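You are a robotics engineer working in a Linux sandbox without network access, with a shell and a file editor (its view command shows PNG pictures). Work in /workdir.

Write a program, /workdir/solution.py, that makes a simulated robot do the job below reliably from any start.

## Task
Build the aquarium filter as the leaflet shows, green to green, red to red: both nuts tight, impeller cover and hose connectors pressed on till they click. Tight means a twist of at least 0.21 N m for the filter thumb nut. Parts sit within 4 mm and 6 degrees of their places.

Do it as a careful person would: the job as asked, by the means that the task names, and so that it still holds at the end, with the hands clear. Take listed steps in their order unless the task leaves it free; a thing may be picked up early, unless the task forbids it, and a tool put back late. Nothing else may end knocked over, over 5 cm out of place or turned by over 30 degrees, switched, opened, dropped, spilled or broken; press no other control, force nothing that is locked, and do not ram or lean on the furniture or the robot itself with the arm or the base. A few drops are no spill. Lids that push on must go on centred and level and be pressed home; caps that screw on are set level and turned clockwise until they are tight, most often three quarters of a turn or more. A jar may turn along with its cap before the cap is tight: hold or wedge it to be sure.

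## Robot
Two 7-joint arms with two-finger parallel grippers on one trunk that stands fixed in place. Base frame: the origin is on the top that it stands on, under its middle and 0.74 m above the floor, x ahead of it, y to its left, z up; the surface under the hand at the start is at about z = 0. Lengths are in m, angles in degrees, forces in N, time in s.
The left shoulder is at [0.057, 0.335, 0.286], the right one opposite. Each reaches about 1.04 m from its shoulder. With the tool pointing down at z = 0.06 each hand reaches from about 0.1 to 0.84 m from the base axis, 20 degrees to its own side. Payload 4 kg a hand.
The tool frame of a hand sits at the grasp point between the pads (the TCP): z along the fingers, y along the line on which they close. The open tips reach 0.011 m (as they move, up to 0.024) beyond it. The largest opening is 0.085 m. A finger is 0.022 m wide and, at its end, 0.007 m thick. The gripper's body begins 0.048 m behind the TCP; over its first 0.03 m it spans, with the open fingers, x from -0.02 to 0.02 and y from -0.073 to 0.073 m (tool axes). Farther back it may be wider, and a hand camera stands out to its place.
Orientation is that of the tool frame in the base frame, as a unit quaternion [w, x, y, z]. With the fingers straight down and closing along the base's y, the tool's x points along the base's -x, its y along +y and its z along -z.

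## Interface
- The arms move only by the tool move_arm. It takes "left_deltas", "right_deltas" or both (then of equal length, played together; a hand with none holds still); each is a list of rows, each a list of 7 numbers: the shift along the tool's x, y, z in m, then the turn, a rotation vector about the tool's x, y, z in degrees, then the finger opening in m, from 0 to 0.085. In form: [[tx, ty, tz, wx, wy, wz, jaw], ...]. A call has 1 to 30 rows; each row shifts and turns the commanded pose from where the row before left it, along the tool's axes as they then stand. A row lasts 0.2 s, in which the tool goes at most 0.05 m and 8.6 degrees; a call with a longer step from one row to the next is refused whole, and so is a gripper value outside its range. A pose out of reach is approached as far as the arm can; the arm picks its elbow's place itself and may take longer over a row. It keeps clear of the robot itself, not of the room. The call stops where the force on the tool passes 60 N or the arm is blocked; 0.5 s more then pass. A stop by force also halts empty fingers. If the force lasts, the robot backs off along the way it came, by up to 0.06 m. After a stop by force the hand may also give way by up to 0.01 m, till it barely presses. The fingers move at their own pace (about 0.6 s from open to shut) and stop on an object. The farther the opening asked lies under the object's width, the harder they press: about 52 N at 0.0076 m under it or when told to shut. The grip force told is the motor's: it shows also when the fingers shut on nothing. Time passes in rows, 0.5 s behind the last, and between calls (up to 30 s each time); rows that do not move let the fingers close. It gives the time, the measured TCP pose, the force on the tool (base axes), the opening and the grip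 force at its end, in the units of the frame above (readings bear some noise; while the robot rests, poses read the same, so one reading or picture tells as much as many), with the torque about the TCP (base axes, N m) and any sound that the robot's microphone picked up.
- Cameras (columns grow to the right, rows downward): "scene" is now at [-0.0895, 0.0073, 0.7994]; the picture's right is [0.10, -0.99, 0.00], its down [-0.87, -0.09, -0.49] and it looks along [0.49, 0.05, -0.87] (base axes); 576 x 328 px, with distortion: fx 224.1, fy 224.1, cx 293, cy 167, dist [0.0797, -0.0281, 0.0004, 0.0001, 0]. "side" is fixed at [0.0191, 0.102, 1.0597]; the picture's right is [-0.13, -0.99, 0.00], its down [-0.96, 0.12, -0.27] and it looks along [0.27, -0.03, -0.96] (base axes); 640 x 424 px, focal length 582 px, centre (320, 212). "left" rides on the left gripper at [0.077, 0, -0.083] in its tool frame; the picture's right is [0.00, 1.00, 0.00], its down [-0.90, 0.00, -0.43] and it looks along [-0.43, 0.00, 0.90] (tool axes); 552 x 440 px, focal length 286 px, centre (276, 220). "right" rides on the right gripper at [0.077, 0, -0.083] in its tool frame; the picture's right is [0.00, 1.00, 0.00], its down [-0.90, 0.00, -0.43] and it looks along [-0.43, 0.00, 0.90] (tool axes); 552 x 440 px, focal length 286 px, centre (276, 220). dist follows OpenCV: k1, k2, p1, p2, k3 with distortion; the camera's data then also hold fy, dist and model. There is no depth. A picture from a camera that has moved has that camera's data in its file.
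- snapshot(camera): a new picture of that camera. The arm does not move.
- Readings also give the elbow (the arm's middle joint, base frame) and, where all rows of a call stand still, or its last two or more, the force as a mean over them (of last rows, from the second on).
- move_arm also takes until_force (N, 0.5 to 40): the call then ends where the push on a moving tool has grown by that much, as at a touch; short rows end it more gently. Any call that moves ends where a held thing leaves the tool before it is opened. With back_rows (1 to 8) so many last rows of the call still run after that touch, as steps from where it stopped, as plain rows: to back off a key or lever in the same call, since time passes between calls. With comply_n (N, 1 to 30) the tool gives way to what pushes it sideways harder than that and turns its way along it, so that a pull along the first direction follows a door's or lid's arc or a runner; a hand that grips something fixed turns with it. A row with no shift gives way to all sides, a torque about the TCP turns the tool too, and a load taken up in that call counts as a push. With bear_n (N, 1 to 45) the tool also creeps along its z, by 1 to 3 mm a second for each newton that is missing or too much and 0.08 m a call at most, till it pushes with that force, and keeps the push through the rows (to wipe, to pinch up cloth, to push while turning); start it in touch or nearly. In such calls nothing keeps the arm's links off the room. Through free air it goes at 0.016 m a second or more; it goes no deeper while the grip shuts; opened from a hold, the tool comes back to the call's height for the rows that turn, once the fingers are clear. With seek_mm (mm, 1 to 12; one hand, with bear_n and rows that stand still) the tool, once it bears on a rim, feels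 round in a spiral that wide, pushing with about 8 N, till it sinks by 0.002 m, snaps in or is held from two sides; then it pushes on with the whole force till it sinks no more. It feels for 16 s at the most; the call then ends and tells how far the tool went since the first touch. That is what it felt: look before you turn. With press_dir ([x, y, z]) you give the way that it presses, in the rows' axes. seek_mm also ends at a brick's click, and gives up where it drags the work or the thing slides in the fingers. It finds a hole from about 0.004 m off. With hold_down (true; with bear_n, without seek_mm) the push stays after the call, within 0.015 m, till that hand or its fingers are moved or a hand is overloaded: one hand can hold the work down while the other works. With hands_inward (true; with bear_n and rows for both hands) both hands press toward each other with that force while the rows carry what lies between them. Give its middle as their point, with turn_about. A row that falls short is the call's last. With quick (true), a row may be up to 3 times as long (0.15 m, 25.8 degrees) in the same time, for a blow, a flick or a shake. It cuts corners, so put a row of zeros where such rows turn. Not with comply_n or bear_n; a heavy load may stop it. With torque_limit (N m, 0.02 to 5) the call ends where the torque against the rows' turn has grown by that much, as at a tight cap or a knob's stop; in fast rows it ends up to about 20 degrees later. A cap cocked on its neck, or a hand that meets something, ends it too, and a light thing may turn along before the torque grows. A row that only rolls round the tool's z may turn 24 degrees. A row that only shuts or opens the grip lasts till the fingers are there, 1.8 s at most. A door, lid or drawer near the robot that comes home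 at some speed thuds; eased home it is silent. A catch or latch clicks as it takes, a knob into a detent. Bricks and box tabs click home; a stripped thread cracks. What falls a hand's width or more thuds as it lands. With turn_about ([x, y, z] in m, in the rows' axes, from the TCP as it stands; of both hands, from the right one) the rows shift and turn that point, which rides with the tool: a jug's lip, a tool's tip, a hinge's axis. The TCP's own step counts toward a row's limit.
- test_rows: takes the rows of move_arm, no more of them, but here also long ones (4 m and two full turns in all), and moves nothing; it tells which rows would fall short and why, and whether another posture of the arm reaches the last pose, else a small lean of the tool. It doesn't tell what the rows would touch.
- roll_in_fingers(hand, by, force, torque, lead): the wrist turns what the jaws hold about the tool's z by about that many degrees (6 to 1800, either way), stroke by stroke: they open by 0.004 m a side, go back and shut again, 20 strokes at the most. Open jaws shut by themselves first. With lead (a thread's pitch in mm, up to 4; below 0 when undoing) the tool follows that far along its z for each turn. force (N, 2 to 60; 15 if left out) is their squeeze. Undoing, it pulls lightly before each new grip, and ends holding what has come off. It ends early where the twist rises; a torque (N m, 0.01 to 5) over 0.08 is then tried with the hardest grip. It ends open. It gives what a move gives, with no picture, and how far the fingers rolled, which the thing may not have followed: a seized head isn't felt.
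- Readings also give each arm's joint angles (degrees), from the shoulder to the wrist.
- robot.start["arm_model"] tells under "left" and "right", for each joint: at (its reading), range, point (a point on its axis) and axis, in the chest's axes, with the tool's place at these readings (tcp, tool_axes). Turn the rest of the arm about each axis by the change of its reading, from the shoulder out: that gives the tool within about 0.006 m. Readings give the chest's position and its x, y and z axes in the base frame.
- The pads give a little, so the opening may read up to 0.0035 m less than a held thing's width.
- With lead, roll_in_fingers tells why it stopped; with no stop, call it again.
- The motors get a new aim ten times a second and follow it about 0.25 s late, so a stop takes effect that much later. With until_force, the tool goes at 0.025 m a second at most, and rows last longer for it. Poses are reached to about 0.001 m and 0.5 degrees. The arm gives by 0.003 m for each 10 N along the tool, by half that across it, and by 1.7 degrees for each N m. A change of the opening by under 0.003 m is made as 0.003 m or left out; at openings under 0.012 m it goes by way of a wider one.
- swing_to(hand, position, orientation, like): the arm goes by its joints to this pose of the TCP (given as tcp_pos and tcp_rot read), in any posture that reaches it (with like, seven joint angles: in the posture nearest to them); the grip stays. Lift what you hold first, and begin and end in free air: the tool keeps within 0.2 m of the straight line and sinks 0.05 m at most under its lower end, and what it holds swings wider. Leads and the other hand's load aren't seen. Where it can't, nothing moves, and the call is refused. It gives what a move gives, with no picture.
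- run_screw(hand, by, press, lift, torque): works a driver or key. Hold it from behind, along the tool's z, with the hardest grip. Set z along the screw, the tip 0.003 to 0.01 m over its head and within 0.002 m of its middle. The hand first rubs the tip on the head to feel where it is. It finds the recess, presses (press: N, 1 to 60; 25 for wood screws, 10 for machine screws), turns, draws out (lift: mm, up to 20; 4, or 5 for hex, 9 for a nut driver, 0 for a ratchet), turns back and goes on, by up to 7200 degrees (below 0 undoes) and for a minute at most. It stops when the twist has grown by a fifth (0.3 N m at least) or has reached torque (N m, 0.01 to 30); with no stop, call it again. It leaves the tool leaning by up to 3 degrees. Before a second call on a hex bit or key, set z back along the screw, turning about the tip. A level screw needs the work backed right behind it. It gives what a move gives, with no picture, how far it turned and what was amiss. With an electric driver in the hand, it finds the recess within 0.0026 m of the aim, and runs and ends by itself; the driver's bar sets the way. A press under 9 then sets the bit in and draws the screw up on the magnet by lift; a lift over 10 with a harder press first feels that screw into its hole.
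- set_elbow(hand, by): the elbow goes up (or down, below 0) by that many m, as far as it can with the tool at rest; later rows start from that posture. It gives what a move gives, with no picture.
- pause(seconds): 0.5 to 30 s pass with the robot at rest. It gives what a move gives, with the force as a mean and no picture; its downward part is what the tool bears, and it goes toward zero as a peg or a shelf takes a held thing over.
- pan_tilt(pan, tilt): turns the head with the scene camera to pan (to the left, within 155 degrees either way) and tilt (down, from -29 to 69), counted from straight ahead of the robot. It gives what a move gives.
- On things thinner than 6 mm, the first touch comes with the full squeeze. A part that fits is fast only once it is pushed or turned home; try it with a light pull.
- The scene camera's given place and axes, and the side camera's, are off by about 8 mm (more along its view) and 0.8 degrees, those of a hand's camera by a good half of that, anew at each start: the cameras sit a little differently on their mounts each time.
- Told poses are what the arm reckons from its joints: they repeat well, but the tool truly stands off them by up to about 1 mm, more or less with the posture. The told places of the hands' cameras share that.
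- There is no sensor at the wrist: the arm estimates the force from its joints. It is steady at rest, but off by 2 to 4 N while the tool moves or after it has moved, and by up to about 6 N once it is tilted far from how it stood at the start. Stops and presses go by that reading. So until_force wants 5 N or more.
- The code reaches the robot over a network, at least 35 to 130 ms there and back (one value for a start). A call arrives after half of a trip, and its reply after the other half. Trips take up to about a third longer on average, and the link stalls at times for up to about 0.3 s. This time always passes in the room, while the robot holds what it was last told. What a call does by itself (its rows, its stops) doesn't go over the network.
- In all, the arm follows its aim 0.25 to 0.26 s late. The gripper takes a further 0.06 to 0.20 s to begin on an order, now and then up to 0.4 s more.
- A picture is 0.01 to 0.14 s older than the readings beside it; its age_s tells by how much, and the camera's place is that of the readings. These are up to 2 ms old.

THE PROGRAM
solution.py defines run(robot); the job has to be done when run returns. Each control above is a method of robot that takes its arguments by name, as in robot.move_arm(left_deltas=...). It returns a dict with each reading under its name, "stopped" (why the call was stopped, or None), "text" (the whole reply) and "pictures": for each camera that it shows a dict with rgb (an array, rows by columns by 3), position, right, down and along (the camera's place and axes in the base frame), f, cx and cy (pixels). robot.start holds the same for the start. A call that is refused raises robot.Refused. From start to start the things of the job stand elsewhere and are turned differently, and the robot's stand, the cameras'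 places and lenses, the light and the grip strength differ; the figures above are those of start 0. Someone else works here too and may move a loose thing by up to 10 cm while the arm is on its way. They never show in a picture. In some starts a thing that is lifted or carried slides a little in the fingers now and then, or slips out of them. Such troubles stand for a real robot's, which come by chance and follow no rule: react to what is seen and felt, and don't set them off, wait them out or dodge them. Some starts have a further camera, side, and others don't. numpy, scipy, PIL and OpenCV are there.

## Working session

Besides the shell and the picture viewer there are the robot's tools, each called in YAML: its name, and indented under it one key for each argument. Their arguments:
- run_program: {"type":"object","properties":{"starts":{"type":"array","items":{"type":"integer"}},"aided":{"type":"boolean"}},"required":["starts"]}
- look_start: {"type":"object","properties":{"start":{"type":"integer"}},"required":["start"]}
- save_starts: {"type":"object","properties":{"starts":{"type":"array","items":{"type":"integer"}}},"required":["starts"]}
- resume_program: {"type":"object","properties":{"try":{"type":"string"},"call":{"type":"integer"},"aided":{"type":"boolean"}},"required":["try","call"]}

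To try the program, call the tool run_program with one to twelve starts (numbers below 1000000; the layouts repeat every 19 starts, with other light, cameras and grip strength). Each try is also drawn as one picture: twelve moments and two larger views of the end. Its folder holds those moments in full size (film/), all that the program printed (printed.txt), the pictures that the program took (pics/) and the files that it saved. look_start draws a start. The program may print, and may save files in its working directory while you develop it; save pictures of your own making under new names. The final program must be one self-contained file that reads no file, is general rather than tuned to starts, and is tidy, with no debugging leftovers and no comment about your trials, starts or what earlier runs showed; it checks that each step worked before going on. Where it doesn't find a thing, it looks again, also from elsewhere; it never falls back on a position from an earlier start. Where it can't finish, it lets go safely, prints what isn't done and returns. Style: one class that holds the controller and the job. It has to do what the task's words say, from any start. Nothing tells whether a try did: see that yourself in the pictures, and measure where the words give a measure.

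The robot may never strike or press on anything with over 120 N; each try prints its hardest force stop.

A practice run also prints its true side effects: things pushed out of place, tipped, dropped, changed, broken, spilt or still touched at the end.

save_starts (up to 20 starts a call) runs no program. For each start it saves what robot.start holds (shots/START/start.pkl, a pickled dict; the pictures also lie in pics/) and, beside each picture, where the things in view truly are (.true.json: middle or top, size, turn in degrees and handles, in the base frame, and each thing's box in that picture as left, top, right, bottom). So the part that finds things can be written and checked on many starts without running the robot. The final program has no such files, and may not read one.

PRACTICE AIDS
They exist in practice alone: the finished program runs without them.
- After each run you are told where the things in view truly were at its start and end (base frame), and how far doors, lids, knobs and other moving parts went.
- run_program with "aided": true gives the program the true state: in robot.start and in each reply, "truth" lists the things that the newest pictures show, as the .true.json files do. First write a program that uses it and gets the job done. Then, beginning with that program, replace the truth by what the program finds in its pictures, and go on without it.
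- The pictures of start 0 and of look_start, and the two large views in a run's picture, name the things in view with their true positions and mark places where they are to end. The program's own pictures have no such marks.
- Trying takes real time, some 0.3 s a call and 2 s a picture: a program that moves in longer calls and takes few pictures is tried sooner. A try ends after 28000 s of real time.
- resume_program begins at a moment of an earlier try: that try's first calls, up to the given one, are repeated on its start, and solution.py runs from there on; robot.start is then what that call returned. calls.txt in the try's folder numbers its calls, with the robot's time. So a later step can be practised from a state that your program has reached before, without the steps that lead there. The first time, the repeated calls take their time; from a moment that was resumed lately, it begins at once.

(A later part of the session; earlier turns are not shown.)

```bash
cd /workdir && cat src/d_find.py src/e_arm.py src/f_parts.py
```

```text
# ---------------------------------------------------------------- finding things by their colours

def table_balance(images):
    """Gains that bring the table, which fills most of the pictures, to its usual colour."""
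    pixels = np.concatenate([image[::4, ::4].reshape(-1, 3) for image in images])
    hue, strength, value = cv2.cvtColor(pixels[None] / 255, cv2.COLOR_RGB2HSV)[0].T
    return WOOD_COLOUR / np.median(pixels[(abs(hue - 35) < 12) & (abs(strength - 0.55) < 0.25) & (value > 0.25)], 0)


def colours_in(image):
    """The class of each pixel of a balanced picture."""
    hue, strength, value = cv2.split(cv2.cvtColor(cv2.GaussianBlur(image, (0, 0), 0.6) / 255, cv2.COLOR_RGB2HSV))
    table = np.quantile(np.r_[hue[(abs(hue - 36) < 12) & (strength > 0.35) & (value > 0.3)], [35] * 500], 0.3)
    vivid = strength + 0.42 * value
    rules = ((DARK, value < 0.2),
             (BLUE, (abs(hue - 212) < 17) & (strength > 0.55) & (strength * value > 0.22)),
             (GREEN, (abs(hue - 122) < 30) & (strength > 0.4)),
             (TEAL, (abs(hue - 168) < 20) & (strength > 0.2)),
             (RED, (abs(hue - 188) > 175) & (strength > 0.4)),
             (ORANGE, (strength > 0.5) & (hue < np.where(vivid > 1.1, 33, 26))),
             (YELLOW, (hue > table + 5) & (hue < 65) & (vivid > 0.93)),
             (WOOD, (abs(hue - 40) < 20) & (strength > np.maximum(0.3, 0.8 - value / 2))),
             (DARK, value < 0.37))
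    return np.select([rule for _, rule in rules], [colour for colour, _ in rules], PALE).astype(np.uint16)


def silhouette(view, form, frame):
    """Which pixels a posed shape covers."""
    mask = np.zeros(view.image.shape[:2], np.uint8)
    for solid in form.solids:
        points = carry(frame, outline(solid, 0.01)[:, 0] if solid.radii is not None else corners(solid))
        if (carry(inverse(view.frame), points)[:, 2] > 0.005).all():
            cv2.fillConvexPoly(mask, cv2.convexHull(np.rint(project(view, points)).astype(np.int32)), 1)
    return mask


def grown(mask, pixels):
    return cv2.dilate(mask.astype(np.uint8), np.ones((2 * pixels + 1,) * 2, np.uint8)) > 0


def level_map(view, values, height):
    """What a picture shows of a level plane, on the grid of the table's map; zero where it shows nothing."""
    plane = np.array([[CELL, 0, MAP_CORNER[0]], [0, CELL, MAP_CORNER[1]], [0, 0, height], [0, 0, 1]])
    lens = np.array([[view.focal, 0, view.centre[0]], [0, view.focal, view.centre[1]], [0, 0, 1]])
    homography = lens @ (inverse(view.frame) @ plane)[:3]
    ahead = np.add.outer(np.arange(MAP_SIZE[1]) * homography[2, 1], np.arange(MAP_SIZE[0]) * homography[2, 0])
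    flags = cv2.INTER_NEAREST | cv2.WARP_INVERSE_MAP
    return cv2.warpPerspective(values, homography, MAP_SIZE, flags=flags) * (ahead + homography[2, 2] > 0)


def count_views(views, colours, height):
    """For each cell of a level plane, how many views show one of the colours there, and how many show it at all."""
    shown = np.array([level_map(view, view.colours, height) for view in views])
    return ((shown & colours) > 0).sum(0), (shown > KNOWN).sum(0)


def shaded(colours):
    """Pale things look dark in a shadow."""
    return colours | DARK if colours & PALE else colours


def guesses(sort, rest, views):
    """Poses at which cuts through a resting part lie on its colours while the space round them does not."""
    reach, cuts = round(sort.size / CELL) + 4, []
    for colours, points in sort.marks:
        points = carry(rest, points)
        for height in np.quantile(points[:, 2], (0.15, 0.85)):
            cut = np.zeros((2 * reach + 1,) * 2, np.float32)
            near = np.rint(16 * (points[np.abs(points[:, 2] - height) < 0.006, :2] / CELL + reach))
            cv2.fillConvexPoly(cut, cv2.convexHull(near.astype(np.int32)), 1, shift=4)
            around = grown(cut, 3) & ~grown(cut, 1)
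            hits, seen = count_views(views, shaded(colours), height)
            cuts.append((np.float32(hits / (seen + 0.5)), np.float32(cut / cut.sum() - 0.7 * around / around.sum())))
    yaws = range(0, 360, 10 if reach < 20 else 6)
    turns = [cv2.getRotationMatrix2D((reach, reach), -yaw, 1) for yaw in yaws]
    scores = np.array([sum(cv2.filter2D(votes, -1, cv2.warpAffine(cut, turned, cut.shape)) for votes, cut in cuts)
                       for turned in turns]) / len(cuts)
    best = scores.max(0)
    peaks = np.argwhere((best == cv2.dilate(best, np.ones((7, 7)))) & (best > 0.2))
    for row, column in sorted(peaks, key=lambda peak: -best[tuple(peak)])[:6]:
        place = pose(*MAP_CORNER + CELL * np.array([column, row])) @ turn(Z, yaws[scores[:, row, column].argmax()])
        yield best[row, column], place @ rest
        if len(sort.twins) == 1 or sort.round and abs(rest[2, 2]) < 0.9:
            yield best[row, column], place @ turn(Z, 180) @ rest


def colours_at(view, points):
    """The colours that a view shows at points; zero where they are out of sight."""
    pixels = project(view, points)[None].astype(np.float32)
    return cv2.remap(view.colours, pixels, None, cv2.INTER_NEAREST)[0] * visible(view, points)


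def views_on(sort, frame, views):
    """The views that show a posed part best, and the largest share of it that any of them shows."""
    points = carry(frame, sort.skin[::1 + len(sort.skin) // 40])
    shares = np.array([(colours_at(view, points) > KNOWN).mean() for view in views])
    worth = shares / [np.linalg.norm(view.frame[:3, 3] - frame[:3, 3]) for view in views]
    return [views[k] for k in np.argsort(-worth)[:5] if worth[k] >= 0.3 * worth.max()], shares.max()


def fill(sort, frame, views):
    """Share of a posed part and of its marks that the views show in the right colours."""
    shares = []
    for colours, points in sort.marks:
        inner = carry(frame, 0.8 * points[::1 + len(points) // 150] + 0.2 * points.mean(0))
        shown = np.concatenate([colours_at(view, inner) for view in views])
        shares.append((((shown & shaded(colours)) > 0).sum() + 3) / ((shown > KNOWN).sum() + 4))
    return np.mean(shares)


def match(sort, frame, views, freedom, reach=12):
    """Fits a part near a pose on the views that show it best, and tells whether it is there."""
    views = views_on(sort, frame, views)[0]
    found = fit(sort.form, frame, views, freedom, reach)
    found.fill = fill(sort, found.frame, views)
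    found.there = found.score > 0.42 and found.fill > (0.25 if found.score > 0.68 and found.count > 50 else 0.5)
    found.worth = found.score + found.fill / 2
    return found


def play(sort, frame, shift, lift=0.0):
    """Freedom of a part to shift, to turn by as much as moves its outline that far, and to lean unless it stands flat.

    Of the round parts only the impeller shows how it is turned about its axis.
    """
    spin = 0 if sort.round and abs(frame[2, 2]) > 0.9 else math.degrees(shift / sort.size)
    freedom = loose(frame, shift, spin, lift, 0.05 if frame[2, 2] > 0.9 and frame[2, 3] < 0.003 else 1.5)
    return np.r_[freedom, [[0, 0, 0, 0, 0, min(0.3, shift / 0.008)]]] if sort.form is IMPELLER else freedom


def best_of(matches):
    return max((found for found in matches if found.there), key=lambda found: found.worth, default=None)


def halo(sort, frame, views):
    """Share of the space round a posed part that the views show in the part's colours."""
    masks = [silhouette(view, sort.form, frame) for view in views]
    around = np.concatenate([view.colours[grown(mask, 6) & ~grown(mask, 2)] for view, mask in zip(views, masks)])
    return ((around & sort.colours) > 0).sum() / ((around > 0).sum() + 1)


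def hunt(sort, views, likely, taken):
    """Looks for a part at the likely poses and all over the views, in any way that it can lie, save on taken cells of the map."""
    def shown(frames):
        for frame in frames:
            found = match(sort, frame, views, play(sort, frame, 0.004), 8)
            best, share = views_on(sort, found.frame, views)
            if share > 0.15 and not taken[map_cells(carry(found.frame, sort.middle))]:
                found.halo = halo(sort, found.frame, best)
                found.worth -= found.halo / 2 + 4 / (found.count + 1)
                yield found

    found = best_of(shown(likely))
    if found and found.score > 0.55 and not sort.round:
        return found
    ranked = sorted(((2 * score + fill(sort, frame, views_on(sort, frame, views)[0]), frame)
                     for rest in sort.rests for score, frame in guesses(sort, rest, views)), key=lambda guess: -guess[0])
    others = [other for other in shown(frame for _, frame in ranked[:12]) if other.halo < 0.45]
    return best_of(others + [found] if found else others)


def blank_out(view, balls):
    """Marks what the balls cover in a view as not shown."""
    local = carry(inverse(view.frame), balls[:, :3])
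    for pixel, place, radius in zip(project(view, balls[:, :3]), local, balls[:, 3]):
        if place[2] > 0.12:
            size = view.focal * radius * np.linalg.norm(place) / place[2] ** 2
            cv2.circle(view.colours, np.rint(pixel).astype(int).tolist(), round(size), 0, -1)


def wipe(views, sort, frame):
    """Marks a part as known in the views, so that it is not found again."""
    for view in views:
        view.colours[grown(silhouette(view, sort.form, frame), 2) & (view.colours > 0)] = KNOWN
        view.hiders.append((sort.form, frame))


def leftovers(views):
    """Balls on the surface of all else that stands on the table ahead of the robot and shows in the views."""
    heights, solid = np.arange(0.008, 0.3, 2 * CELL), []
    support = np.broadcast_to(MAP_CORNER[0] + CELL * np.arange(MAP_SIZE[0]) > 0, MAP_SIZE[::-1])
    for level, height in enumerate(heights):
        wood, seen = count_views(views, WOOD | YELLOW, height)
        free = wood + (height > 0.04) * count_views(views, KNOWN, height)[0]
        filled = (seen - wood >= 2) & (free <= 0.25 * (seen - wood))
        solid.append(support & (cv2.morphologyEx(np.uint8(filled), cv2.MORPH_OPEN, np.ones((3, 3))) > 0))
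        support = grown(solid[-1], level % 2)
    solid = np.array(solid)[:, ::2, ::2]
    level, row, column = np.nonzero(solid & ~ndimage.binary_erosion(solid, border_value=1))
    return np.c_[MAP_CORNER + 2 * CELL * np.c_[column, row], heights[level], np.full(len(level), CELL)]


def table_spots(views, feet):
    """Places that are surely on the table: among its things, or close by them where the views show bare wood."""
    hull = cv2.convexHull(np.float32(feet)[:, :2].copy())
    wood, seen = count_views(views, WOOD, 0)
    bare = cv2.blur(np.float32(wood > 0.5 * seen + 0.5), (31, 31))
    places = itertools.product(np.arange(0.1, 0.6, 0.03), np.arange(-0.8, 0.8, 0.03))
    return np.array([place for place in places
                     if cv2.pointPolygonTest(hull, place, True) > (-0.13 if bare[map_cells(np.array(place))] > 0.9 else 0)])


# ---------------------------------------------------------------- arm kinematics

def spins(axis, degrees):
    """Rotation matrices about one axis for an array of angles."""
    cross = np.cross(np.eye(3), axis)
    radians = np.radians(degrees)[..., None, None]
    return np.eye(3) + np.sin(radians) * cross + (1 - np.cos(radians)) * (cross @ cross)


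def arm_chain(model, chest):
    """The told arm model, stretched out to zero joint angles."""
    back, axes, points = np.eye(4), [], []
    for axis, point, reading in zip(model['axis'], model['point'], model['at']):
        axes.append(back[:3, :3] @ axis / np.linalg.norm(axis))
        points.append(carry(back, np.add(point, chest)))
        back = pose(*points[-1]) @ turn(axes[-1], -reading) @ pose(*-points[-1]) @ back
    tool = back @ pose(*np.add(model['tcp'], chest), np.transpose(model['tool_axes']))
    return Record(axes=np.array(axes), points=np.array(points), tool=tool, limits=np.array(model['range']))


def forward(chain, joints):
    """Tool poses and the places of the joints for an array of joint angles."""
    rotation = np.eye(3)
    places = [np.broadcast_to(chain.points[0], joints.shape[:-1] + (3,))]
    for k, link in enumerate(np.diff(np.r_[chain.points, [chain.tool[:3, 3]]], axis=0)):
        rotation = rotation @ spins(chain.axes[k], joints[..., k])
        places.append(places[-1] + rotation @ link)
    tools = np.zeros(joints.shape[:-1] + (4, 4))
    tools[..., :3, :3], tools[..., :3, 3], tools[..., 3, 3] = rotation @ chain.tool[:3, :3], places[-1], 1
    return tools, np.stack(places[:-1], -2)


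def postures(chain, tools):
    """Joint angles for each tool pose, each swing of the elbow and both bends of the shoulder.

    Also gives how many degrees each posture keeps from the joints' limits (below zero: out of reach).
    """
    tools = np.asarray(tools)[:, None]
    shoulder = np.r_[chain.points[0, :2], chain.points[1, 2]]
    upper, lower, hand = np.diff(np.r_[chain.points[1::2, 2], chain.tool[2, 3]])
    swing, bend = np.radians(ELBOW_SWINGS)[:, None], np.repeat((1, -1), len(ELBOW_SWINGS) // 2)
    aim = tools[..., :3, 3] + 0 * swing
    for _ in range(3):
        line = aim - hand * tools[..., :3, 2] - shoulder
        reach = np.linalg.norm(line, axis=-1, keepdims=True)
        unit = line / reach
        side = np.cross(unit, Z)
        side /= np.linalg.norm(side, axis=-1, keepdims=True) + 1e-9
        lean = np.clip((upper ** 2 + reach ** 2 - lower ** 2) / (2 * upper * reach), -1, 1)
        elbow = lean * unit + np.sqrt(1 - lean ** 2) * (np.cos(swing) * np.cross(side, unit) + np.sin(swing) * side)
        rotation, joints = np.eye(3), []
        for k, way, sign in ((0, elbow, bend), (2, line - upper * elbow, 1), (4, tools[..., :3, 2], 1)):
            way = (way[..., None, :] @ rotation)[..., 0, :]
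            fall = np.cross(chain.axes[k + 1], Z)
            joints.append(np.degrees(np.arctan2(sign * (way @ np.cross(chain.axes[k], fall)), sign * (way @ fall))))
            joints.append(sign * np.degrees(np.arctan2(np.hypot(way[..., 0], way[..., 1]), way[..., 2])))
            rotation = rotation @ spins(chain.axes[k], joints[-2]) @ spins(chain.axes[k + 1], joints[-1])
        way = (tools[..., None, :3, 0] @ rotation)[..., 0, :]
        joints.append(np.degrees(np.arctan2(way @ np.cross(chain.axes[6], chain.tool[:3, 0]), way @ chain.tool[:3, 0])))
        joints = np.stack(joints, -1)
        miss = tools[..., :3, 3] - forward(chain, joints)[0][..., :3, 3]
        aim = aim + miss
    room = np.minimum(joints - chain.limits[:, 0], chain.limits[:, 1] - joints)
    room[..., 3] = np.minimum(room[..., 3], joints[..., 3] - 20)
    return joints, np.where(np.linalg.norm(miss, axis=-1) < 0.01, room.min(-1), -1)


# ---------------------------------------------------------------- the parts and their places

def grips(width, tip, squeeze, leans, yaws=(0,), fits=True, base=LEVEL, drop=0):
    """Ways to hold a part, each with the tool's pose in the part's frame.

    The fingers close on the width, by squeeze more than that, and reach down to the height tip over the base (all in
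    mm). They lean about the line on which they close. With a grip that fits, the part can go into the filter,
    though it may have to drop the last mm of its way.
    """
    made = []
    for yaw, lean in itertools.product(yaws, sorted({sign * lean for lean in leans for sign in (1, -1)})):
        corner = BITE * abs(math.cos(math.radians(lean))) + 11 * MM * abs(math.sin(math.radians(lean)))
        pinch = base @ turn(Z, yaw) @ pose(z=tip * MM + corner) @ turn(Y, lean)
        made.append(Record(frame=pinch @ pose(z=fingertip(width * MM) - BITE) @ DOWN, width=width * MM,
                           squeeze=squeeze * MM, lean=abs(lean), fits=fits, drop=drop * MM, rough=False))
    return made


def rough_grips(part):
    """Grips from all round on a part however it lies. It may shift in them, so they only serve to move it."""
    made = []
    for yaw in range(0, 180, 15):
        points = carry(turn(Z, -yaw) @ part.frame, part.sort.skin)
        low, high = points.min(0), points.max(0)
        base = inverse(part.frame) @ turn(Z, yaw) @ pose(*(low + high)[:2] / 2, max(low[2], high[2] - 0.03))
        width = round((high - low)[1] / MM)
        if width * MM < OPEN - 0.008:
            made += grips(width, 3, width, (0, 15, 30, 45, 60), (0, 180), False, base)
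    return [Record(**{**vars(grip), 'rough': True}) for grip in made]


def overturned(middle):
    return pose(z=2 * middle[2]) @ turn(Y, 180)


def kind(form, colours, marks=(), tilts=(LEVEL,), yaws=(0,), holds=(), entry=0):
    """A sort of part: how it looks, how it can lie, and how it is held.

    Marks are colours with the shapes that show them. Turned by the yaws it looks the same, and a plain box does so
    upside down too. Entry is how far (mm) over its seat it first meets the filter.
    """
    rim = np.concatenate([outline(solid, 0.002)[:, 0] for solid in form.solids])
    middle, upright = (rim.min(0) + rim.max(0)) / 2, [turn(Z, yaw) for yaw in yaws]
    twins = upright + [twin @ overturned(middle) for twin in upright if len(form.solids) == 1]
    rests = [pose(*-carry(tilt, middle)[:2], -carry(tilt, rim)[:, 2].min()) @ tilt for tilt in tilts]
    return Record(form=form, skin=skin(form), middle=middle, size=np.linalg.norm((rim - middle), axis=1).max(),
                  colours=colours, marks=[(shown, skin(mark)) for shown, mark in ((colours, form), *marks)], rests=rests,
                  upright=upright, twins=twins, round=len(yaws) > 6, grips=holds, entry=entry * MM)


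def with_part(sort, part, seat):
    """The filter's kind once a part sits in it."""
    added = [Record(**{**vars(solid), 'frame': seat @ solid.frame}) for solid in part.form.solids]
    return kind(shape(*sort.form.solids, *added, step=3), sort.colours)


def medium(form, colours, thickness, tip, squeeze):
    return kind(form, colours, tilts=(LEVEL, turn(Y, 90), turn(X, 90)), yaws=(0, 180), entry=90,
                holds=grips(78.7, tip, squeeze, (0, 15, 30, 45)) + grips(78.7, 60, squeeze, (60, 90), fits=False)
                + grips(thickness, 65, min(squeeze, 10), (0, 30, 45, 60, 90), [90], False))


def lid_grips():
    """The lid would hide the case from a camera that leans over it, so such grips only serve to move it."""
    holds = grips(43, 38, 7, (0, 15, 30, 45), (90, 270))
    for grip in holds:
        grip.fits = grip.frame[2, 0] < 0.01
    return holds


def connector(colours, mark):
    by_barbs, by_socket = grips(15, 22.5, 10, [0]), grips(23.6, 1.5, 4, (20, 40, 50, 60, 80, 100, 120), fits=False)
    by_ends = grips(48, -6, 4, (0, 15), (90, 270), False, pose(z=24 * MM) @ turn(Y, 90))
    return kind(CONNECTOR, colours, [(mark, CONNECTOR)], (LEVEL, turn(Y, 101)), ALL_ROUND, by_barbs + by_socket + by_ends, 10.5)


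ALL_ROUND = range(0, 360, 30)
TUMBLING = (20, 35, 45, 55, 75, 90, 105, 120, 135)
KINDS = {
    'case': kind(CASE, PALE | DARK | ORANGE | BLUE | RED | GREEN,
                 holds=[grip for y in (-43, 43) for grip in grips(4, 52, 4, (0, 20), (0, 180), False, pose(-25 * MM, y * MM))]),
    'lid': kind(LID, DARK | RED | GREEN, [(RED, shape(drum((36, 38), 16, 58))), (GREEN, shape(drum((36, 38), 16, -58)))],
                (LEVEL, turn(X, 90), turn(X, -90)), holds=lid_grips(), entry=50),
    'carbon cartridge': medium(CARBON, ORANGE, 30.4, 70, 3),
    'blue foam': medium(FOAM, BLUE, 38.8, 66, 20),
    'black foam': medium(FOAM, DARK, 38.8, 66, 20),
    'stand': kind(STAND, TEAL | PALE | DARK, [(TEAL, shape(block((5, 65), 48, (0, 5))))]),
    'grid': kind(GRID, PALE | DARK, tilts=[turn(Y, 90)], yaws=(0, 180), entry=64,
                 holds=grips(80, 70, 3, (0, 15, 30, 45)) + grips(80, 70, 3, [30], drop=12)),
    'cover': kind(COVER, PALE, tilts=[turn(Y, tilt) for tilt in (0, 90, 138, 180)], yaws=ALL_ROUND, entry=9,
                  holds=grips(16, 21.5, 6, [0]) + grips(44, 1.5, 4, TUMBLING, fits=False)),
    'nut': kind(NUT, PALE, tilts=[turn(Y, tilt) for tilt in (0, 90, 180)], yaws=ALL_ROUND, entry=14,
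                holds=grips(27, 4, 4, [0]) + grips(27, 1.5, 4, TUMBLING, fits=False)),
    'impeller': kind(IMPELLER, YELLOW | DARK, [(YELLOW, shape(drum((28, 43), 12)))],
                     [turn(Y, tilt) for tilt in (0, 76, 180)], range(0, 360, 60),
                     grips(26, 36, 2.5, [0], drop=2) + grips(28, 20, 5, TUMBLING, fits=False)
                     + grips(14, 1.5, 4, (75, 90, 105), fits=False), entry=36),
    'red connector': connector(RED | ORANGE, RED),
    'green connector': connector(GREEN, GREEN),
}
STAND_SLOTS = [pose(x * MM, 0, 5 * MM) for x in (-50, -5, 5, 50)]
LEAFLET = [('impeller', 71, 32.5), ('cover', 71, 60.5), ('grid', 1.4, 6), ('grid', -52.3, 6), ('carbon cartridge', 24, 6),
           ('blue foam', -25.4, 6), ('black foam', -77.7, 6), ('lid', 0, 70), ('nut', 110, 106), ('nut', -110, 106),
           ('red connector', 58, 106.7), ('green connector', -58, 106.7)]


def near_by(sort, frame, views, shift):
    """Fits a standing part that should be within the shift of a pose, but may have been pushed farther."""
    close = match(sort, frame, views, play(sort, frame, shift, 0.0006))
    starts = [pose(*0.012 * np.array(step)) @ frame for step in itertools.product((-1, 0, 1), repeat=2)]
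    rough = max((match(sort, start, views, play(sort, start, 0.005), 24) for start in starts), key=lambda found: found.worth)
    far = match(sort, rough.frame, views, play(sort, rough.frame, 0.001, 0.0006))
    return far if far.worth > close.worth + 0.05 and far.count > 0.8 * close.count else close


def in_fingers(load, views, slides, swivels):
    """Fits a held part, starting from downward slides and from swivels between the fingers; small changes are preferred.

    One picture hardly shows depth, so the part is taken not to slide sideways.
    """
    sort, tool = load.part.sort, views[0].tool
    if sort.form is FOAM:
        half = np.where(np.abs(load.hold[1, :3]) > 0.7, views[0].gap / 2, FOAM.halves[0]) / MM
        sort = Record(**{**vars(sort), 'form': shape(block(*half, pose(*sort.middle)), step=3)})
    pinch = pose(z=fingertip(load.grip.width) - BITE)
    before, down = inverse(pinch) @ load.hold, -tool[2, :3]
    doubt = block_diag([0.002 * down, 0.0002 * Y, 0.0001 * np.cross(down, Y)], *np.radians([0.3, 2.5, 0.5]))

    def fitted(slide, swivel):
        start = pose(*slide * down) @ turn(Y, swivel) @ before
        found = fit(sort.form, tool @ pinch @ start, views, doubt @ adjoint(inverse(start)).T, 14)
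        change = twist_of(inverse(tool @ pinch) @ found.frame @ inverse(before))
        found.slide, found.swivel, found.fill = change[:3] @ down, math.degrees(change[4]), fill(sort, found.frame, views)
        found.worth = (found.score + (found.fill - halo(sort, found.frame, views)) / 3
                       - 3 * abs(found.slide) - abs(found.swivel) / 250)
        return found

    best = max(itertools.starmap(fitted, itertools.product(slides, swivels)), key=lambda found: found.worth)
    return fitted(best.slide, best.swivel)


def in_seat(sort, seat, views):
    """Fits a part at all heights at which it can stick over its seat; the seat itself is preferred."""
    fits = []
    for height in np.arange(0, sort.entry + 0.008, 0.005):
        start = raised(seat, height)
        fits.append(match(sort, start, views, play(sort, start, 0.0004 if sort.round else 0.001, 0.0012), 8))
        fits[-1].worth -= 0.1 * (fits[-1].frame[2, 3] > seat[2, 3] + 0.003)
    return best_of(fits)


def raised(frame, height):
    return pose(z=height) @ frame


def at_height(frame, height):
    return raised(frame, height - frame[2, 3])


def beads(points, radius):
    """Balls (x, y, z, radius) strung closely along a line through the points."""
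    string = np.concatenate([np.linspace(a, b, 2 + int(np.linalg.norm(np.subtract(b, a)) / 0.02))
                             for a, b in itertools.pairwise(points)])
    return np.c_[string, np.full(len(string), radius)]


def balls_on(part):
    return np.pad(carry(part.frame, part.sort.skin), ((0, 0), (0, 1)))


def apart(part, other):
    return cdist(balls_on(part), balls_on(other)).min()


def mast(pan):
    """Balls that fill the mast: its foot, the plate on that, and the leaning pole, which turn with the head."""
    plate, pole = carry(turn(Z, pan), [[(-0.11, 0, 0.1), (0.055, 0, 0.1)], [(0, 0, 0.1), (-0.12, 0, 0.8)]])
    return np.r_[beads([0 * Z, 0.04 * Z], 0.058), beads([0.05 * Z, 0.08 * Z], 0.04), beads(plate, 0.028), beads(pole, 0.025)]


def clearance(form, frames, balls):
    """How far the shape keeps from the balls, at each of its poses."""
    if not len(frames):
        return np.zeros(0)
    swept = np.concatenate([carry(frame, form.corners) for frame in frames])
    for axis in (1, 0, 2):
        balls = balls[abs(balls[:, axis] - np.clip(balls[:, axis], swept[:, axis].min(), swept[:, axis].max())) < balls[:, 3] + 0.04]
    low, high, gaps = form.corners.min(0), form.corners.max(0), []
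    for frame in frames:
        local = carry(inverse(frame), balls[:, :3])
        near = (np.maximum(low - local, local - high).max(1) - balls[:, 3]) < 0.04
        gaps.append((distance(form, local[near]) - balls[near, 3]).min(initial=0.04))
    return np.array(gaps)


def map_cells(points):
    """Rows and columns of the table's map under the points."""
    cells = np.clip((points[..., :2] - MAP_CORNER) / CELL, 0, np.subtract(MAP_SIZE, 1)).astype(int)
    return cells[..., 1], cells[..., 0]


def relief(balls, berth):
    """Map of how high the balls reach within a berth round each cell."""
    tops = np.zeros(MAP_SIZE[::-1], np.float32)
    np.maximum.at(tops, map_cells(balls), balls[:, 2] + balls[:, 3])
    return cv2.dilate(tops, cv2.getStructuringElement(cv2.MORPH_ELLIPSE, (2 * round(berth / CELL) + 1,) * 2))


def arc(start, goal, bulge, yaw):
    """Poses at height zero on a bulging way from one pose to another, turning by the yaw about the vertical."""
    way = (goal - start)[:2, 3]
    aside = bulge * np.array([-way[1], way[0]]) / (np.linalg.norm(way) + 1e-9)
    facing = pose(rotation=start[:3, :3])
    tipping = twist_of(inverse(turn(Z, yaw) @ facing) @ pose(rotation=goal[:3, :3]))
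    count = int(np.clip(max((np.linalg.norm(way) + abs(bulge)) / 0.022, gap_between(start, goal)[1] / 7, abs(yaw) / 7), 2, 26))
    return [pose(*start[:2, 3] + share * way + 4 * share * (1 - share) * aside) @ turn(Z, share * yaw) @ facing
            @ nudge(share * tipping) for share in np.linspace(0, 1, count + 1)]


def lowest(form, frame):
    return carry(frame, form.corners)[:, 2].min()


def repeats(visits, hand, goal):
    """How many of the visits brought this hand to much the same pose."""
    return sum(other == hand and np.less(gap_between(goal, earlier), (0.03, 25)).all() for other, earlier in visits)


def points_down(tool):
    """Whether a tool pose reaches down steeply enough, with its fingers closing along a level line."""
    return tool[2, 2] < -0.42 and abs(tool[2, 1]) < 0.25
```

```bash
cd /workdir && cat src/g_builder.py src/h_seeing.py
```

```text
# ---------------------------------------------------------------- the robot and its job

class FilterBuilder:
    """Drives the two arms and builds the filter. A setback raises RuntimeError, and the step is tried again."""

    def __init__(self, robot):
        self.robot, self.reading = robot, robot.start
        self.chains = {hand: arm_chain(robot.start['arm_model'][hand], robot.start['chest position']) for hand in HANDS}
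        self.aims = {hand: self.tool(hand) for hand in HANDS}
        self.jaw = {hand: OPEN for hand in HANDS}
        self.cameras = {}
        self.hand, self.load = 'right', None
        self.parts = [Record(name=name, sort=sort, frame=None, lost=True, vague=False, fast=False, rolled=0)
                      for name, sort in KINDS.items() for _ in range(2 if name in ('grid', 'nut') else 1)]
        self.filter, self.slid, self.setback = self.parts[0], False, None
        self.clutter = np.zeros((0, 4))
        self.spots = np.zeros((0, 2))
        self.arms = {hand: np.r_[self.pedestals(), self.parked_arm(OTHER[hand])] for hand in HANDS}
        self.tried, self.barred, self.shunned, self.searches = [], [], [], 0

    # ------------------------------------------------------------ controller

    @staticmethod
    def expect(condition, trouble):
        if not condition:
            raise RuntimeError(trouble)

    def call(self, control, **arguments):
        self.reading = getattr(self.robot, control)(**arguments)
        if self.load and self.load.part.name in SNAP_ON:
            self.load.part.fast |= any(word in str(self.reading.get('heard')) for word in ('snap', 'click'))
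        return self.reading['stopped']

    def tool(self, hand=None):
        hand = hand or self.hand
        w, x, y, z = self.reading[hand + '_tcp_rot']
        return pose(*self.reading[hand + '_tcp_pos'], Rotation.from_quat([x, y, z, w]).as_matrix())

    def joints(self, hand):
        return np.array(self.reading[hand + '_joint angles'])

    def felt(self, name):
        return self.reading[f'{self.hand}_{name}']

    @property
    def aim(self):
        """The commanded pose of the working hand, which the rows of its next call start from."""
        return self.aims[self.hand]

    @property
    def held(self):
        """The load, if it is in the working hand."""
        return self.load if self.load and self.load.hand == self.hand else None

    def follow(self, goal):
        shift, turned = gap_between(goal, self.tool())
        self.aims[self.hand] = goal if shift < 0.0025 and turned < 1.2 else self.tool()

    def glide(self, goal, pace=0.035, via=(), **options):
        """Moves the tool straight to the goal, by the pace (m) a row at most; tells why it stopped short, if it did."""
        start, rows = self.aim, []
        for here, there in itertools.pairwise([start, *via, goal]):
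            shift, turned = gap_between(here, there)
            rows += rows_between(here, there, max(1, math.ceil(max(shift / pace, turned / 7.5) - 1e-6)), self.jaw[self.hand])
        for first in range(0, len(rows), 30):
            stopped = self.call('move_arm', **{self.hand + '_deltas': rows[first:first + 30]}, **options)
            if 'left the tool' in str(stopped) and self.grasps() and not via:
                self.aims[self.hand] = self.tool()
                return self.glide(goal, pace, **options)
            if stopped:
                twist, got = twist_of(inverse(start) @ goal), (inverse(start) @ self.tool())[:3, 3]
                goal = start @ nudge(twist * (got @ twist[:3]) / (twist[:3] @ twist[:3] + 1e-12))
                break
        self.follow(goal)
        return stopped

    def can_pass(self, poses):
        """Whether the arm can lead the tool through the poses from where it is."""
        rows = [rows_between(here, there, 1, self.jaw[self.hand])[0] for here, there in itertools.pairwise([self.aim, *poses])]
        return 'short' not in self.robot.test_rows(**{self.hand + '_deltas': rows})['text']

    def arrive(self, goal):
        """Checks that the hand got to the goal. Where it falls short, it does not go again."""
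        if gap_between(goal, self.tool())[0] > 0.004:
            self.barred += self.tried[-1:]
            raise RuntimeError('the hand fell short')

    def move(self, goal, pace=0.035):
        """Moves all the way, and downward with care. After a press the arm's aim lies under the tool, hence the second go."""
        guard = {'until_force': 12} if goal[2, 3] < self.aim[2, 3] - 0.005 else {}
        for _ in range(2):
            stopped = self.glide(goal, pace, **guard)
            self.expect(not stopped, stopped)
            if gap_between(goal, self.tool())[0] < 0.004:
                break
        self.arrive(goal)

    def feel(self, goal, pace, force):
        """Moves till the push has grown by the force; tells whether it met something."""
        stopped = self.glide(goal, pace, until_force=force)
        self.expect('left the tool' not in str(stopped), stopped)
        if not stopped:
            self.arrive(goal)
        return bool(stopped)

    def push_line(self):
        """The way to push so as to press straight down: inward, as the arm bows outward under the load."""
        return -(turn(Z, heading(self.aim[:3, 3] - self.chains[self.hand].points[0])) @ turn(Y, BOWING))[:3, 2]

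    def bear(self, force, way, shift=(0, 0), **options):
        """Pushes with a force for a while, after a level shift."""
        jaw = self.jaw[self.hand]
        rows = rows_between(self.aim, pose(*shift) @ self.aim, 1, jaw) + rows_between(LEVEL, LEVEL, 4, jaw)
        self.call('move_arm', **{self.hand + '_deltas': rows}, bear_n=force, press_dir=(way @ self.aim[:3, :3]).tolist(), **options)
        self.aims[self.hand] = self.tool()

    def ease(self):
        """Takes back a push that the arm still keeps up."""
        for _ in range(3):
            if self.felt('wrist_force')[2] > 5:
                self.glide(pose(*-GIVE * self.felt('wrist_force')[2] * self.push_line()) @ self.aim)

    def set_jaw(self, gap):
        self.jaw[self.hand] = float(np.clip(gap, 0, OPEN))
        self.glide(self.aim)

    def grasps(self):
        return self.felt('finger_force') > 1.5 and self.felt('finger_gap') > 0.002

    def swing(self, joints, splits):
        """Swings to a posture, halving a refused way so many times at most; tells whether the arm got there."""
        goal = forward(self.chains[self.hand], joints)[0]
        x, y, z, w = Rotation.from_matrix(goal[:3, :3]).as_quat().tolist()
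        try:
            stopped = self.call('swing_to', hand=self.hand, position=goal[:3, 3].tolist(), orientation=[w, x, y, z],
                                like=joints.tolist())
        except self.robot.Refused:
            halfway = (self.joints(self.hand) + joints) / 2
            return splits > 0 and self.swing(halfway, splits - 1) and self.swing(joints, splits - 1)
        self.follow(goal)
        self.expect(not stopped, stopped)
        return True

    # ------------------------------------------------------------ keeping clear

    def mast(self):
        return mast(self.reading['head pan, tilt'][0])

    def pedestals(self):
        return np.concatenate([beads([chain.points[0] * (1, 1, 0), chain.points[1]], ARM_RADIUS) for chain in self.chains.values()])

    def parked_arm(self, hand):
        joints, room = postures(self.chains[hand], [PARKING[hand]])
        tool, places = forward(self.chains[hand], joints[0, room[0].argmax()])
        return np.r_[beads([*places[1::2], tool[:3, 3]], ARM_RADIUS), [[*places[1], SHOULDER_RADIUS]]]

    def body(self, hand):
        """Balls that fill the robot's frame and the other arm where it is parked."""
        return np.r_[self.mast(), self.arms[hand]]

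    def standing(self, but=None):
        """The parts whose places are known, save the one in the hand."""
        return [part for part in self.parts if not part.lost and part is not but and not (self.load and part is self.load.part)]

    def things(self, but=None):
        """Balls that stand for all that is on the table; the filter counts even while it is out of sight."""
        parts = self.standing(but)
        if self.filter.lost and self.filter.frame is not None:
            parts.append(self.filter)
        return np.concatenate([self.clutter, *map(balls_on, parts)])

    def stances(self, hand, goals, rise):
        """For each goal and posture, the joint angles so far over it and how awkward it is to go down from there."""
        joints, room = postures(self.chains[hand], [raised(goal, height) for goal in goals for height in (0, rise)])
        links = forward(self.chains[hand], joints)[1][..., 3:6:2, :]
        forearm = np.linspace(links[..., 0, :], links[..., 1, :], 5)
        body = self.body(hand)
        body = body[np.linalg.norm(body[:, :2] - self.chains[hand].points[0, :2], axis=1) > 0.02]
        spare = (cdist(forearm.reshape(-1, 3), body[:, :3]) - body[:, 3]).min(1).reshape(forearm.shape[:-1]).min(0)
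        cost = (np.where(room > 3, np.maximum(25 - room, 0) / 10, np.inf) + np.abs(ELBOW_SWINGS) / 60
                + np.abs(joints[..., [0, 2, 6]]).sum(-1) / 400 + np.maximum(0.11 - spare, 0) * 60)
        return joints[1::2], cost.reshape(len(goals), 2, -1).max(1)

    def easiest(self, hand, goals, gap, but=None, rise=0.17):
        """Cost and number of the tool pose that is easiest to go down to with this opening."""
        numbers = [k for k, goal in enumerate(goals) if points_down(goal) and not repeats(self.barred, hand, goal)]
        best = (np.inf, None)
        if numbers:
            costs = self.stances(hand, [goals[k] for k in numbers], rise)[1].min(1)
            costs += [4 * repeats(self.tried, hand, goals[k]) ** 2 for k in numbers]
            whole, balls = gripper(gap, True), np.r_[self.things(but), self.body(hand)]
            for cost, k in sorted(zip(costs, numbers)):
                if cost + 1 < best[0] and lowest(whole, goals[k]) > 0:
                    room = clearance(whole, [raised(goals[k], share * rise) for share in (0, 0.12, 0.3, 0.6, 1)], balls).min()
                    if room > 0.0007:
                        best = min(best, (cost + 0.02 / min(room, 0.02), k))
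        return best

    def travel(self, hand, goal):
        """Gets the other arm out of the way and brings the hand straight over the goal."""
        self.park(OTHER[hand])
        self.hand = hand
        self.tried.append((hand, goal))
        self.cross(goal)

    def park(self, hand):
        if gap_between(self.tool(hand), PARKING[hand])[0] > 0.02:
            self.hand = hand
            self.cross(PARKING[hand])

    def swept(self):
        """The shapes that move with the working hand, each with its pose on the tool."""
        load = [(self.load.part.sort.form, self.load.hold)] if self.held else []
        return [(gripper(self.jaw[self.hand], True), LEVEL), *load]

    def keeps_off_robot(self, path):
        """Whether hand and load keep clear of the robot on a way, or at least as clear as at its ends."""
        rooms = (clearance(form, path @ hold, self.body(self.hand)) for form, hold in self.swept())
        return all(room.min() > min(0.02, room[0], room[-1]) - MM for room in rooms)

    def passes(self, joints):
        """Whether a swing to a posture keeps hand and load off the table, all that stands on it, and the robot."""
        path, balls = forward(self.chains[self.hand], np.linspace(self.joints(self.hand), joints, 30))[0], self.things()
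        return all(min(lowest(form, frame) for frame in path @ hold) > 0.07
                   and clearance(form, path @ hold, balls[balls[:, 2] > 0.04]).min() > 0.03
                   for form, hold in self.swept()) and self.keeps_off_robot(path)

    def vault(self, goal, splits=0):
        """Rises and swings over the goal, in the easiest posture that a clear way leads to; tells whether one did."""
        for height in TRAVEL_HEIGHT + np.arange(5) * 0.04:
            if self.aim[2, 3] < height - 0.002:
                stopped = self.glide(at_height(self.aim, height))
                self.expect(not stopped, stopped)
            (ends,), (cost,) = self.stances(self.hand, [goal], max(0, height - goal[2, 3]))
            cost = cost + np.abs(ends - self.joints(self.hand)).sum(1) / 600
            for k in np.argsort(cost)[:min(4, np.isfinite(cost).sum())]:
                if self.passes(ends[k]) and self.swing(ends[k], splits):
                    return True
        return False

    def routes(self, goal):
        """Ways to a pose straight over the goal that follow the heights of what stands below, the lowest and shortest first.

        Loose parts get a wide berth, as someone may have moved them since they were seen.
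        """
        loose = [balls_on(part) for part in self.standing(self.filter) if part.sort.grips]
        tops = np.maximum(relief(self.things(), 0.028), relief(np.concatenate([np.zeros((0, 4)), *loose]), 0.1))
        tops += 0.02 if self.held and self.held.sure else 0.08
        points = np.concatenate([carry(hold, np.r_[form.corners, skin(form, 0.015)]) for form, hold in self.swept()])
        least = (heading(goal[:3, 1]) - heading(self.aim[:3, 1]) + 180) % 360 - 180
        yaws, routes = [yaw for yaw in (least - 360, least, least + 360) if abs(yaw) < 330], []
        for yaw, bulge in itertools.product(yaws, (0, 0.08, -0.08, 0.2, -0.2, 0.35, -0.35)):
            flat = arc(self.aim, goal, bulge, yaw)
            if min(frame[0, 3] for frame in flat) < min(0.15, self.aim[0, 3], goal[0, 3]) - 0.02:
                continue
            swept = np.array([carry(frame, points) for frame in flat])
            heights = ndimage.maximum_filter1d((tops[map_cells(swept)] - swept[..., 2]).max(1), 3)
            heights[-1] = max(heights[-1], goal[2, 3])
            for floor in (0, TRAVEL_HEIGHT):
                route = np.array([raised(frame, max(height, floor)) for frame, height in zip(flat, heights)])
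                places = np.array([self.aim, *route, goal])[:, :3, 3]
                steps = np.linalg.norm(np.diff(places, axis=0), axis=1)
                routes.append((steps @ (0.05 + (places[1:, 2] + places[:-1, 2]) / 2) + abs(yaw) / 1e4, route))
        return [route for _, route in sorted(routes, key=lambda pair: pair[0])]

    def convey(self, goal):
        """Glides over the goal by the best route that keeps off the robot and that the arm can go; tells whether one did."""
        for route in self.routes(goal):
            if self.keeps_off_robot(route) and self.can_pass([*route, goal]):
                stopped = self.glide(route[-1], 0.025, list(route[:-1]))
                self.expect(not stopped, stopped)
                return gap_between(route[-1], self.tool())[0] < 0.01
        return False

    def reaches(self, goal):
        """Takes the hand over the goal if one move can. A load is kept low."""
        first, second = (self.convey, self.vault) if self.held else (self.vault, self.convey)
        return first(goal) or second(goal) or self.vault(goal, 2)

    def cross(self, goal):
        """Brings the hand straight over the goal, by way of the open room ahead of where it starts and ends if need be."""
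        def ahead(frame):
            return pose(0.35 - frame[0, 3]) @ at_height(frame, max(frame[2, 3], TRAVEL_HEIGHT))

        arrived = (self.reaches(goal) or self.convey(ahead(self.aim)) and self.reaches(goal)
                   or self.reaches(ahead(goal)) and self.reaches(goal))
        self.expect(arrived, f'the {self.hand} hand finds no way')

    # ------------------------------------------------------------ seeing

    def snap(self):
        """A picture from the working hand's camera at rest."""
        self.call('pause', seconds=0.5)
        picture = self.robot.snapshot(camera=self.hand)['pictures'][self.hand]
        axes = Rotation.from_matrix(np.transpose([picture['right'], picture['down'], picture['along']])).as_matrix()
        arms = [beads(forward(self.chains[hand], self.joints(hand))[1][1:6], 0.05) for hand in HANDS]
        return Record(hand=self.hand, image=picture['rgb'].astype(np.float32), told=pose(*picture['position'], axes),
                      focal=picture['f'], centre=np.array([picture['cx'], picture['cy']]) - 0.5, tool=self.tool(),
                      gap=self.felt('finger_gap'), body=np.concatenate([self.mast(), self.pedestals(), *arms]))

    def calibrate(self, views):
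        """Finds how a camera sits on its hand from the open fingers, which stand still in all its pictures."""
        told = np.mean([(inverse(view.tool) @ view.told)[:3, 3] for view in views], 0)
        blend = Record(image=np.mean([view.image for view in views], 0), frame=MOUNT, focal=views[0].focal,
                       centre=views[0].centre, hiders=[])
        freedom = MOUNT_DOUBT @ adjoint(MOUNT).T
        rough = [fit(PADS, pose(*MOUNT[:3, 2] * along), [blend], freedom, 40) for along in np.arange(-0.021, 0.022, 0.007)]
        pads = max((fit(PADS, found.frame, [blend], 0.4 * freedom, 8) for found in rough), key=lambda found: found.score)
        return Record(told=pose(*told, MOUNT[:3, :3]), true=inverse(pads.frame) @ MOUNT, score=pads.score,
                      balance=table_balance([view.image for view in views]))

    def develop(self, view):
        """Gives a picture its true pose and its colours."""
        camera = self.cameras[view.hand]
        view.tool = view.told @ inverse(camera.told)
        view.frame = view.tool @ camera.true
        view.colours = colours_in(view.image * camera.balance)
        view.hiders = [(gripper(view.gap), view.tool)]
        if self.load and self.load.hand == view.hand:
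            self.load.part.frame = view.tool @ self.load.hold
        return view

    def look(self):
        return self.develop(self.snap())

    def sight(self, view, part):
        """The view with all other parts as things that may hide this one."""
        others = [(other.sort.form, other.frame) for other in self.parts if other is not part and not other.lost]
        return [Record(**{**vars(view), 'hiders': view.hiders + others})]

    def overview(self, view):
        """Prepares a view for a search by taking the robot and its load out of it."""
        if self.load and self.load.hand == view.hand:
            view.hiders.append((self.load.part.sort.form, view.tool @ self.load.hold))
        for form, frame in view.hiders:
            view.colours[grown(silhouette(view, form, frame), 3)] = 0
        blank_out(view, view.body)
        return view

    def tour(self, hand, goals, enough=None):
        """Pictures from those of the tool poses that the hand can get to."""
        views = []
        for goal in goals:
            if len(views) != enough and self.easiest(hand, [goal], OPEN, rise=max(0, TRAVEL_HEIGHT - goal[2, 3]))[0] < 10:
                try:
                    self.travel(hand, goal)
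                    if goal[2, 3] < TRAVEL_HEIGHT and not self.held:
                        self.move(goal)
                except RuntimeError:
                    continue
                views.append(self.snap())
        return views

    def survey(self):
        """Looks over the whole table with both hands, from other places each time."""
        aside = turn(Z, 137 * self.searches)[:2, 0] * 0.06 * (self.searches > 0)
        views, self.searches = [], self.searches + 1
        for hand, side in (('right', -1), ('left', 1)):
            taken = self.tour(hand, [pose(*aside + (x, side * y), SURVEY_HEIGHT) @ turn(Z, side * yaw) @ DOWN for x, y, yaw in SURVEY])
            self.expect(len(taken) > 3, f'the {hand} hand cannot look round')
            if hand not in self.cameras:
                self.cameras[hand] = self.calibrate(taken)
            views += [self.overview(self.develop(view)) for view in taken]
        self.take_stock(views, self.clutter[:0])
        if not self.missing():
            self.clutter = leftovers(views)
        if not len(self.spots):
            feet = [chain.points[0] for chain in self.chains.values()] + [part.frame[:3, 3] for part in self.standing()]
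            self.spots = table_spots(views, feet)

    def missing(self):
        """The parts of the filter that were seen and have gone from there."""
        return [part for part in self.parts if part.lost and part.frame is not None and part.sort.grips]

    def take_stock(self, views, clutter):
        """Checks the parts that the views show well, and hunts off the clutter for those that are missing."""
        for part in self.standing():
            if views_on(part.sort, part.frame, views)[1] > 0.8:
                sights = [self.sight(view, part)[0] for view in views]
                found = match(part.sort, part.frame, sights, play(part.sort, part.frame, 0.002, 0.001), 6)
                part.frame, part.lost = at_height(found.frame, part.frame[2, 3]), not found.there
        for part in self.standing():
            wipe(views, part.sort, part.frame)
        for part in self.parts:
            if part.lost:
                places = [] if part.frame is None else [part.frame]
                if part.name == 'grid':
                    places += [other.frame @ slot for other in self.standing() if other.name == 'stand' for slot in STAND_SLOTS]
                found = hunt(part.sort, views, places, relief(clutter, CELL))
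                if found:
                    part.frame, part.lost, part.vague = found.frame, False, part.frame is not None
                    wipe(views, part.sort, part.frame)

    def look_round(self, place, heights=(0.32,)):
        """Takes stock from all sides of a place, from as low as the hand can get."""
        self.searches += 1
        goals = [pose(*place[:2], height) @ turn(Z, yaw + 30 * self.searches) @ pose(0.07 - 0.35 * height + aside) @ DOWN
                 for aside in (0, -0.1, 0.1) for height in heights for yaw in (0, 180, 90, 270)]
        views = []
        for hand in (self.hand, OTHER[self.hand]):
            views += [self.overview(self.develop(view)) for view in self.tour(hand, goals, 4 - len(views))]
        if views:
            self.take_stock(views, self.clutter)

    def inspect(self, part):
        """Makes sure from close by how a small part lies that has turned up again."""
        if part.vague and part.sort.round and not part.lost:
            part.lost = True
            self.look_round(part.frame[:3, 3], part.frame[2, 3] + np.array([0.12, 0.21]))
        part.vague = False

    def find(self, part):
        """Looks for a lost part where it last was, and then over the whole table."""
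        self.inspect(part)
        if part.lost and part.frame is not None:
            self.look_round(part.frame[:3, 3])
            self.inspect(part)
        if part.lost:
            self.survey()
            self.inspect(part)
        self.expect(not part.lost, f'the {part.name} is not to be found')

    def track(self, part, view, shift):
        """Refines the pose of a part that should stand where it was last seen."""
        sights = self.sight(view, part)
        found = near_by(part.sort, part.frame, sights, shift)
        part.lost = not found.there
        self.expect(found.there, f'the {part.name} is not where it was')
        part.frame = at_height(found.frame, part.frame[2, 3])
        if part.name in ('nut', 'cover'):
            other = near_by(part.sort, part.frame @ overturned(part.sort.middle), sights, shift)
            if other.worth > found.worth + 0.08:
                part.frame = other.frame
                raise RuntimeError(f'the {part.name} lies the other way round')

    def check_load(self, view):
        """Finds how the part sits in the fingers, where it may have slid or swivelled."""
        load, sights = self.load, self.sight(view, self.load.part)
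        self.expect(self.grasps(), f'the {load.part.name} is out of the fingers')
        found = in_fingers(load, sights, [0], [0])
        if found.score < max(0.55, load.score - 0.08):
            found = in_fingers(load, sights, (-0.006, 0, 0.006, 0.012), range(-32, 33, 8))
        load.sure = found.score > 0.36
        self.expect(load.sure, f'the {load.part.name} is askew in the fingers')
        load.part.frame, load.hold, load.score = found.frame, inverse(view.tool) @ found.frame, found.score
```

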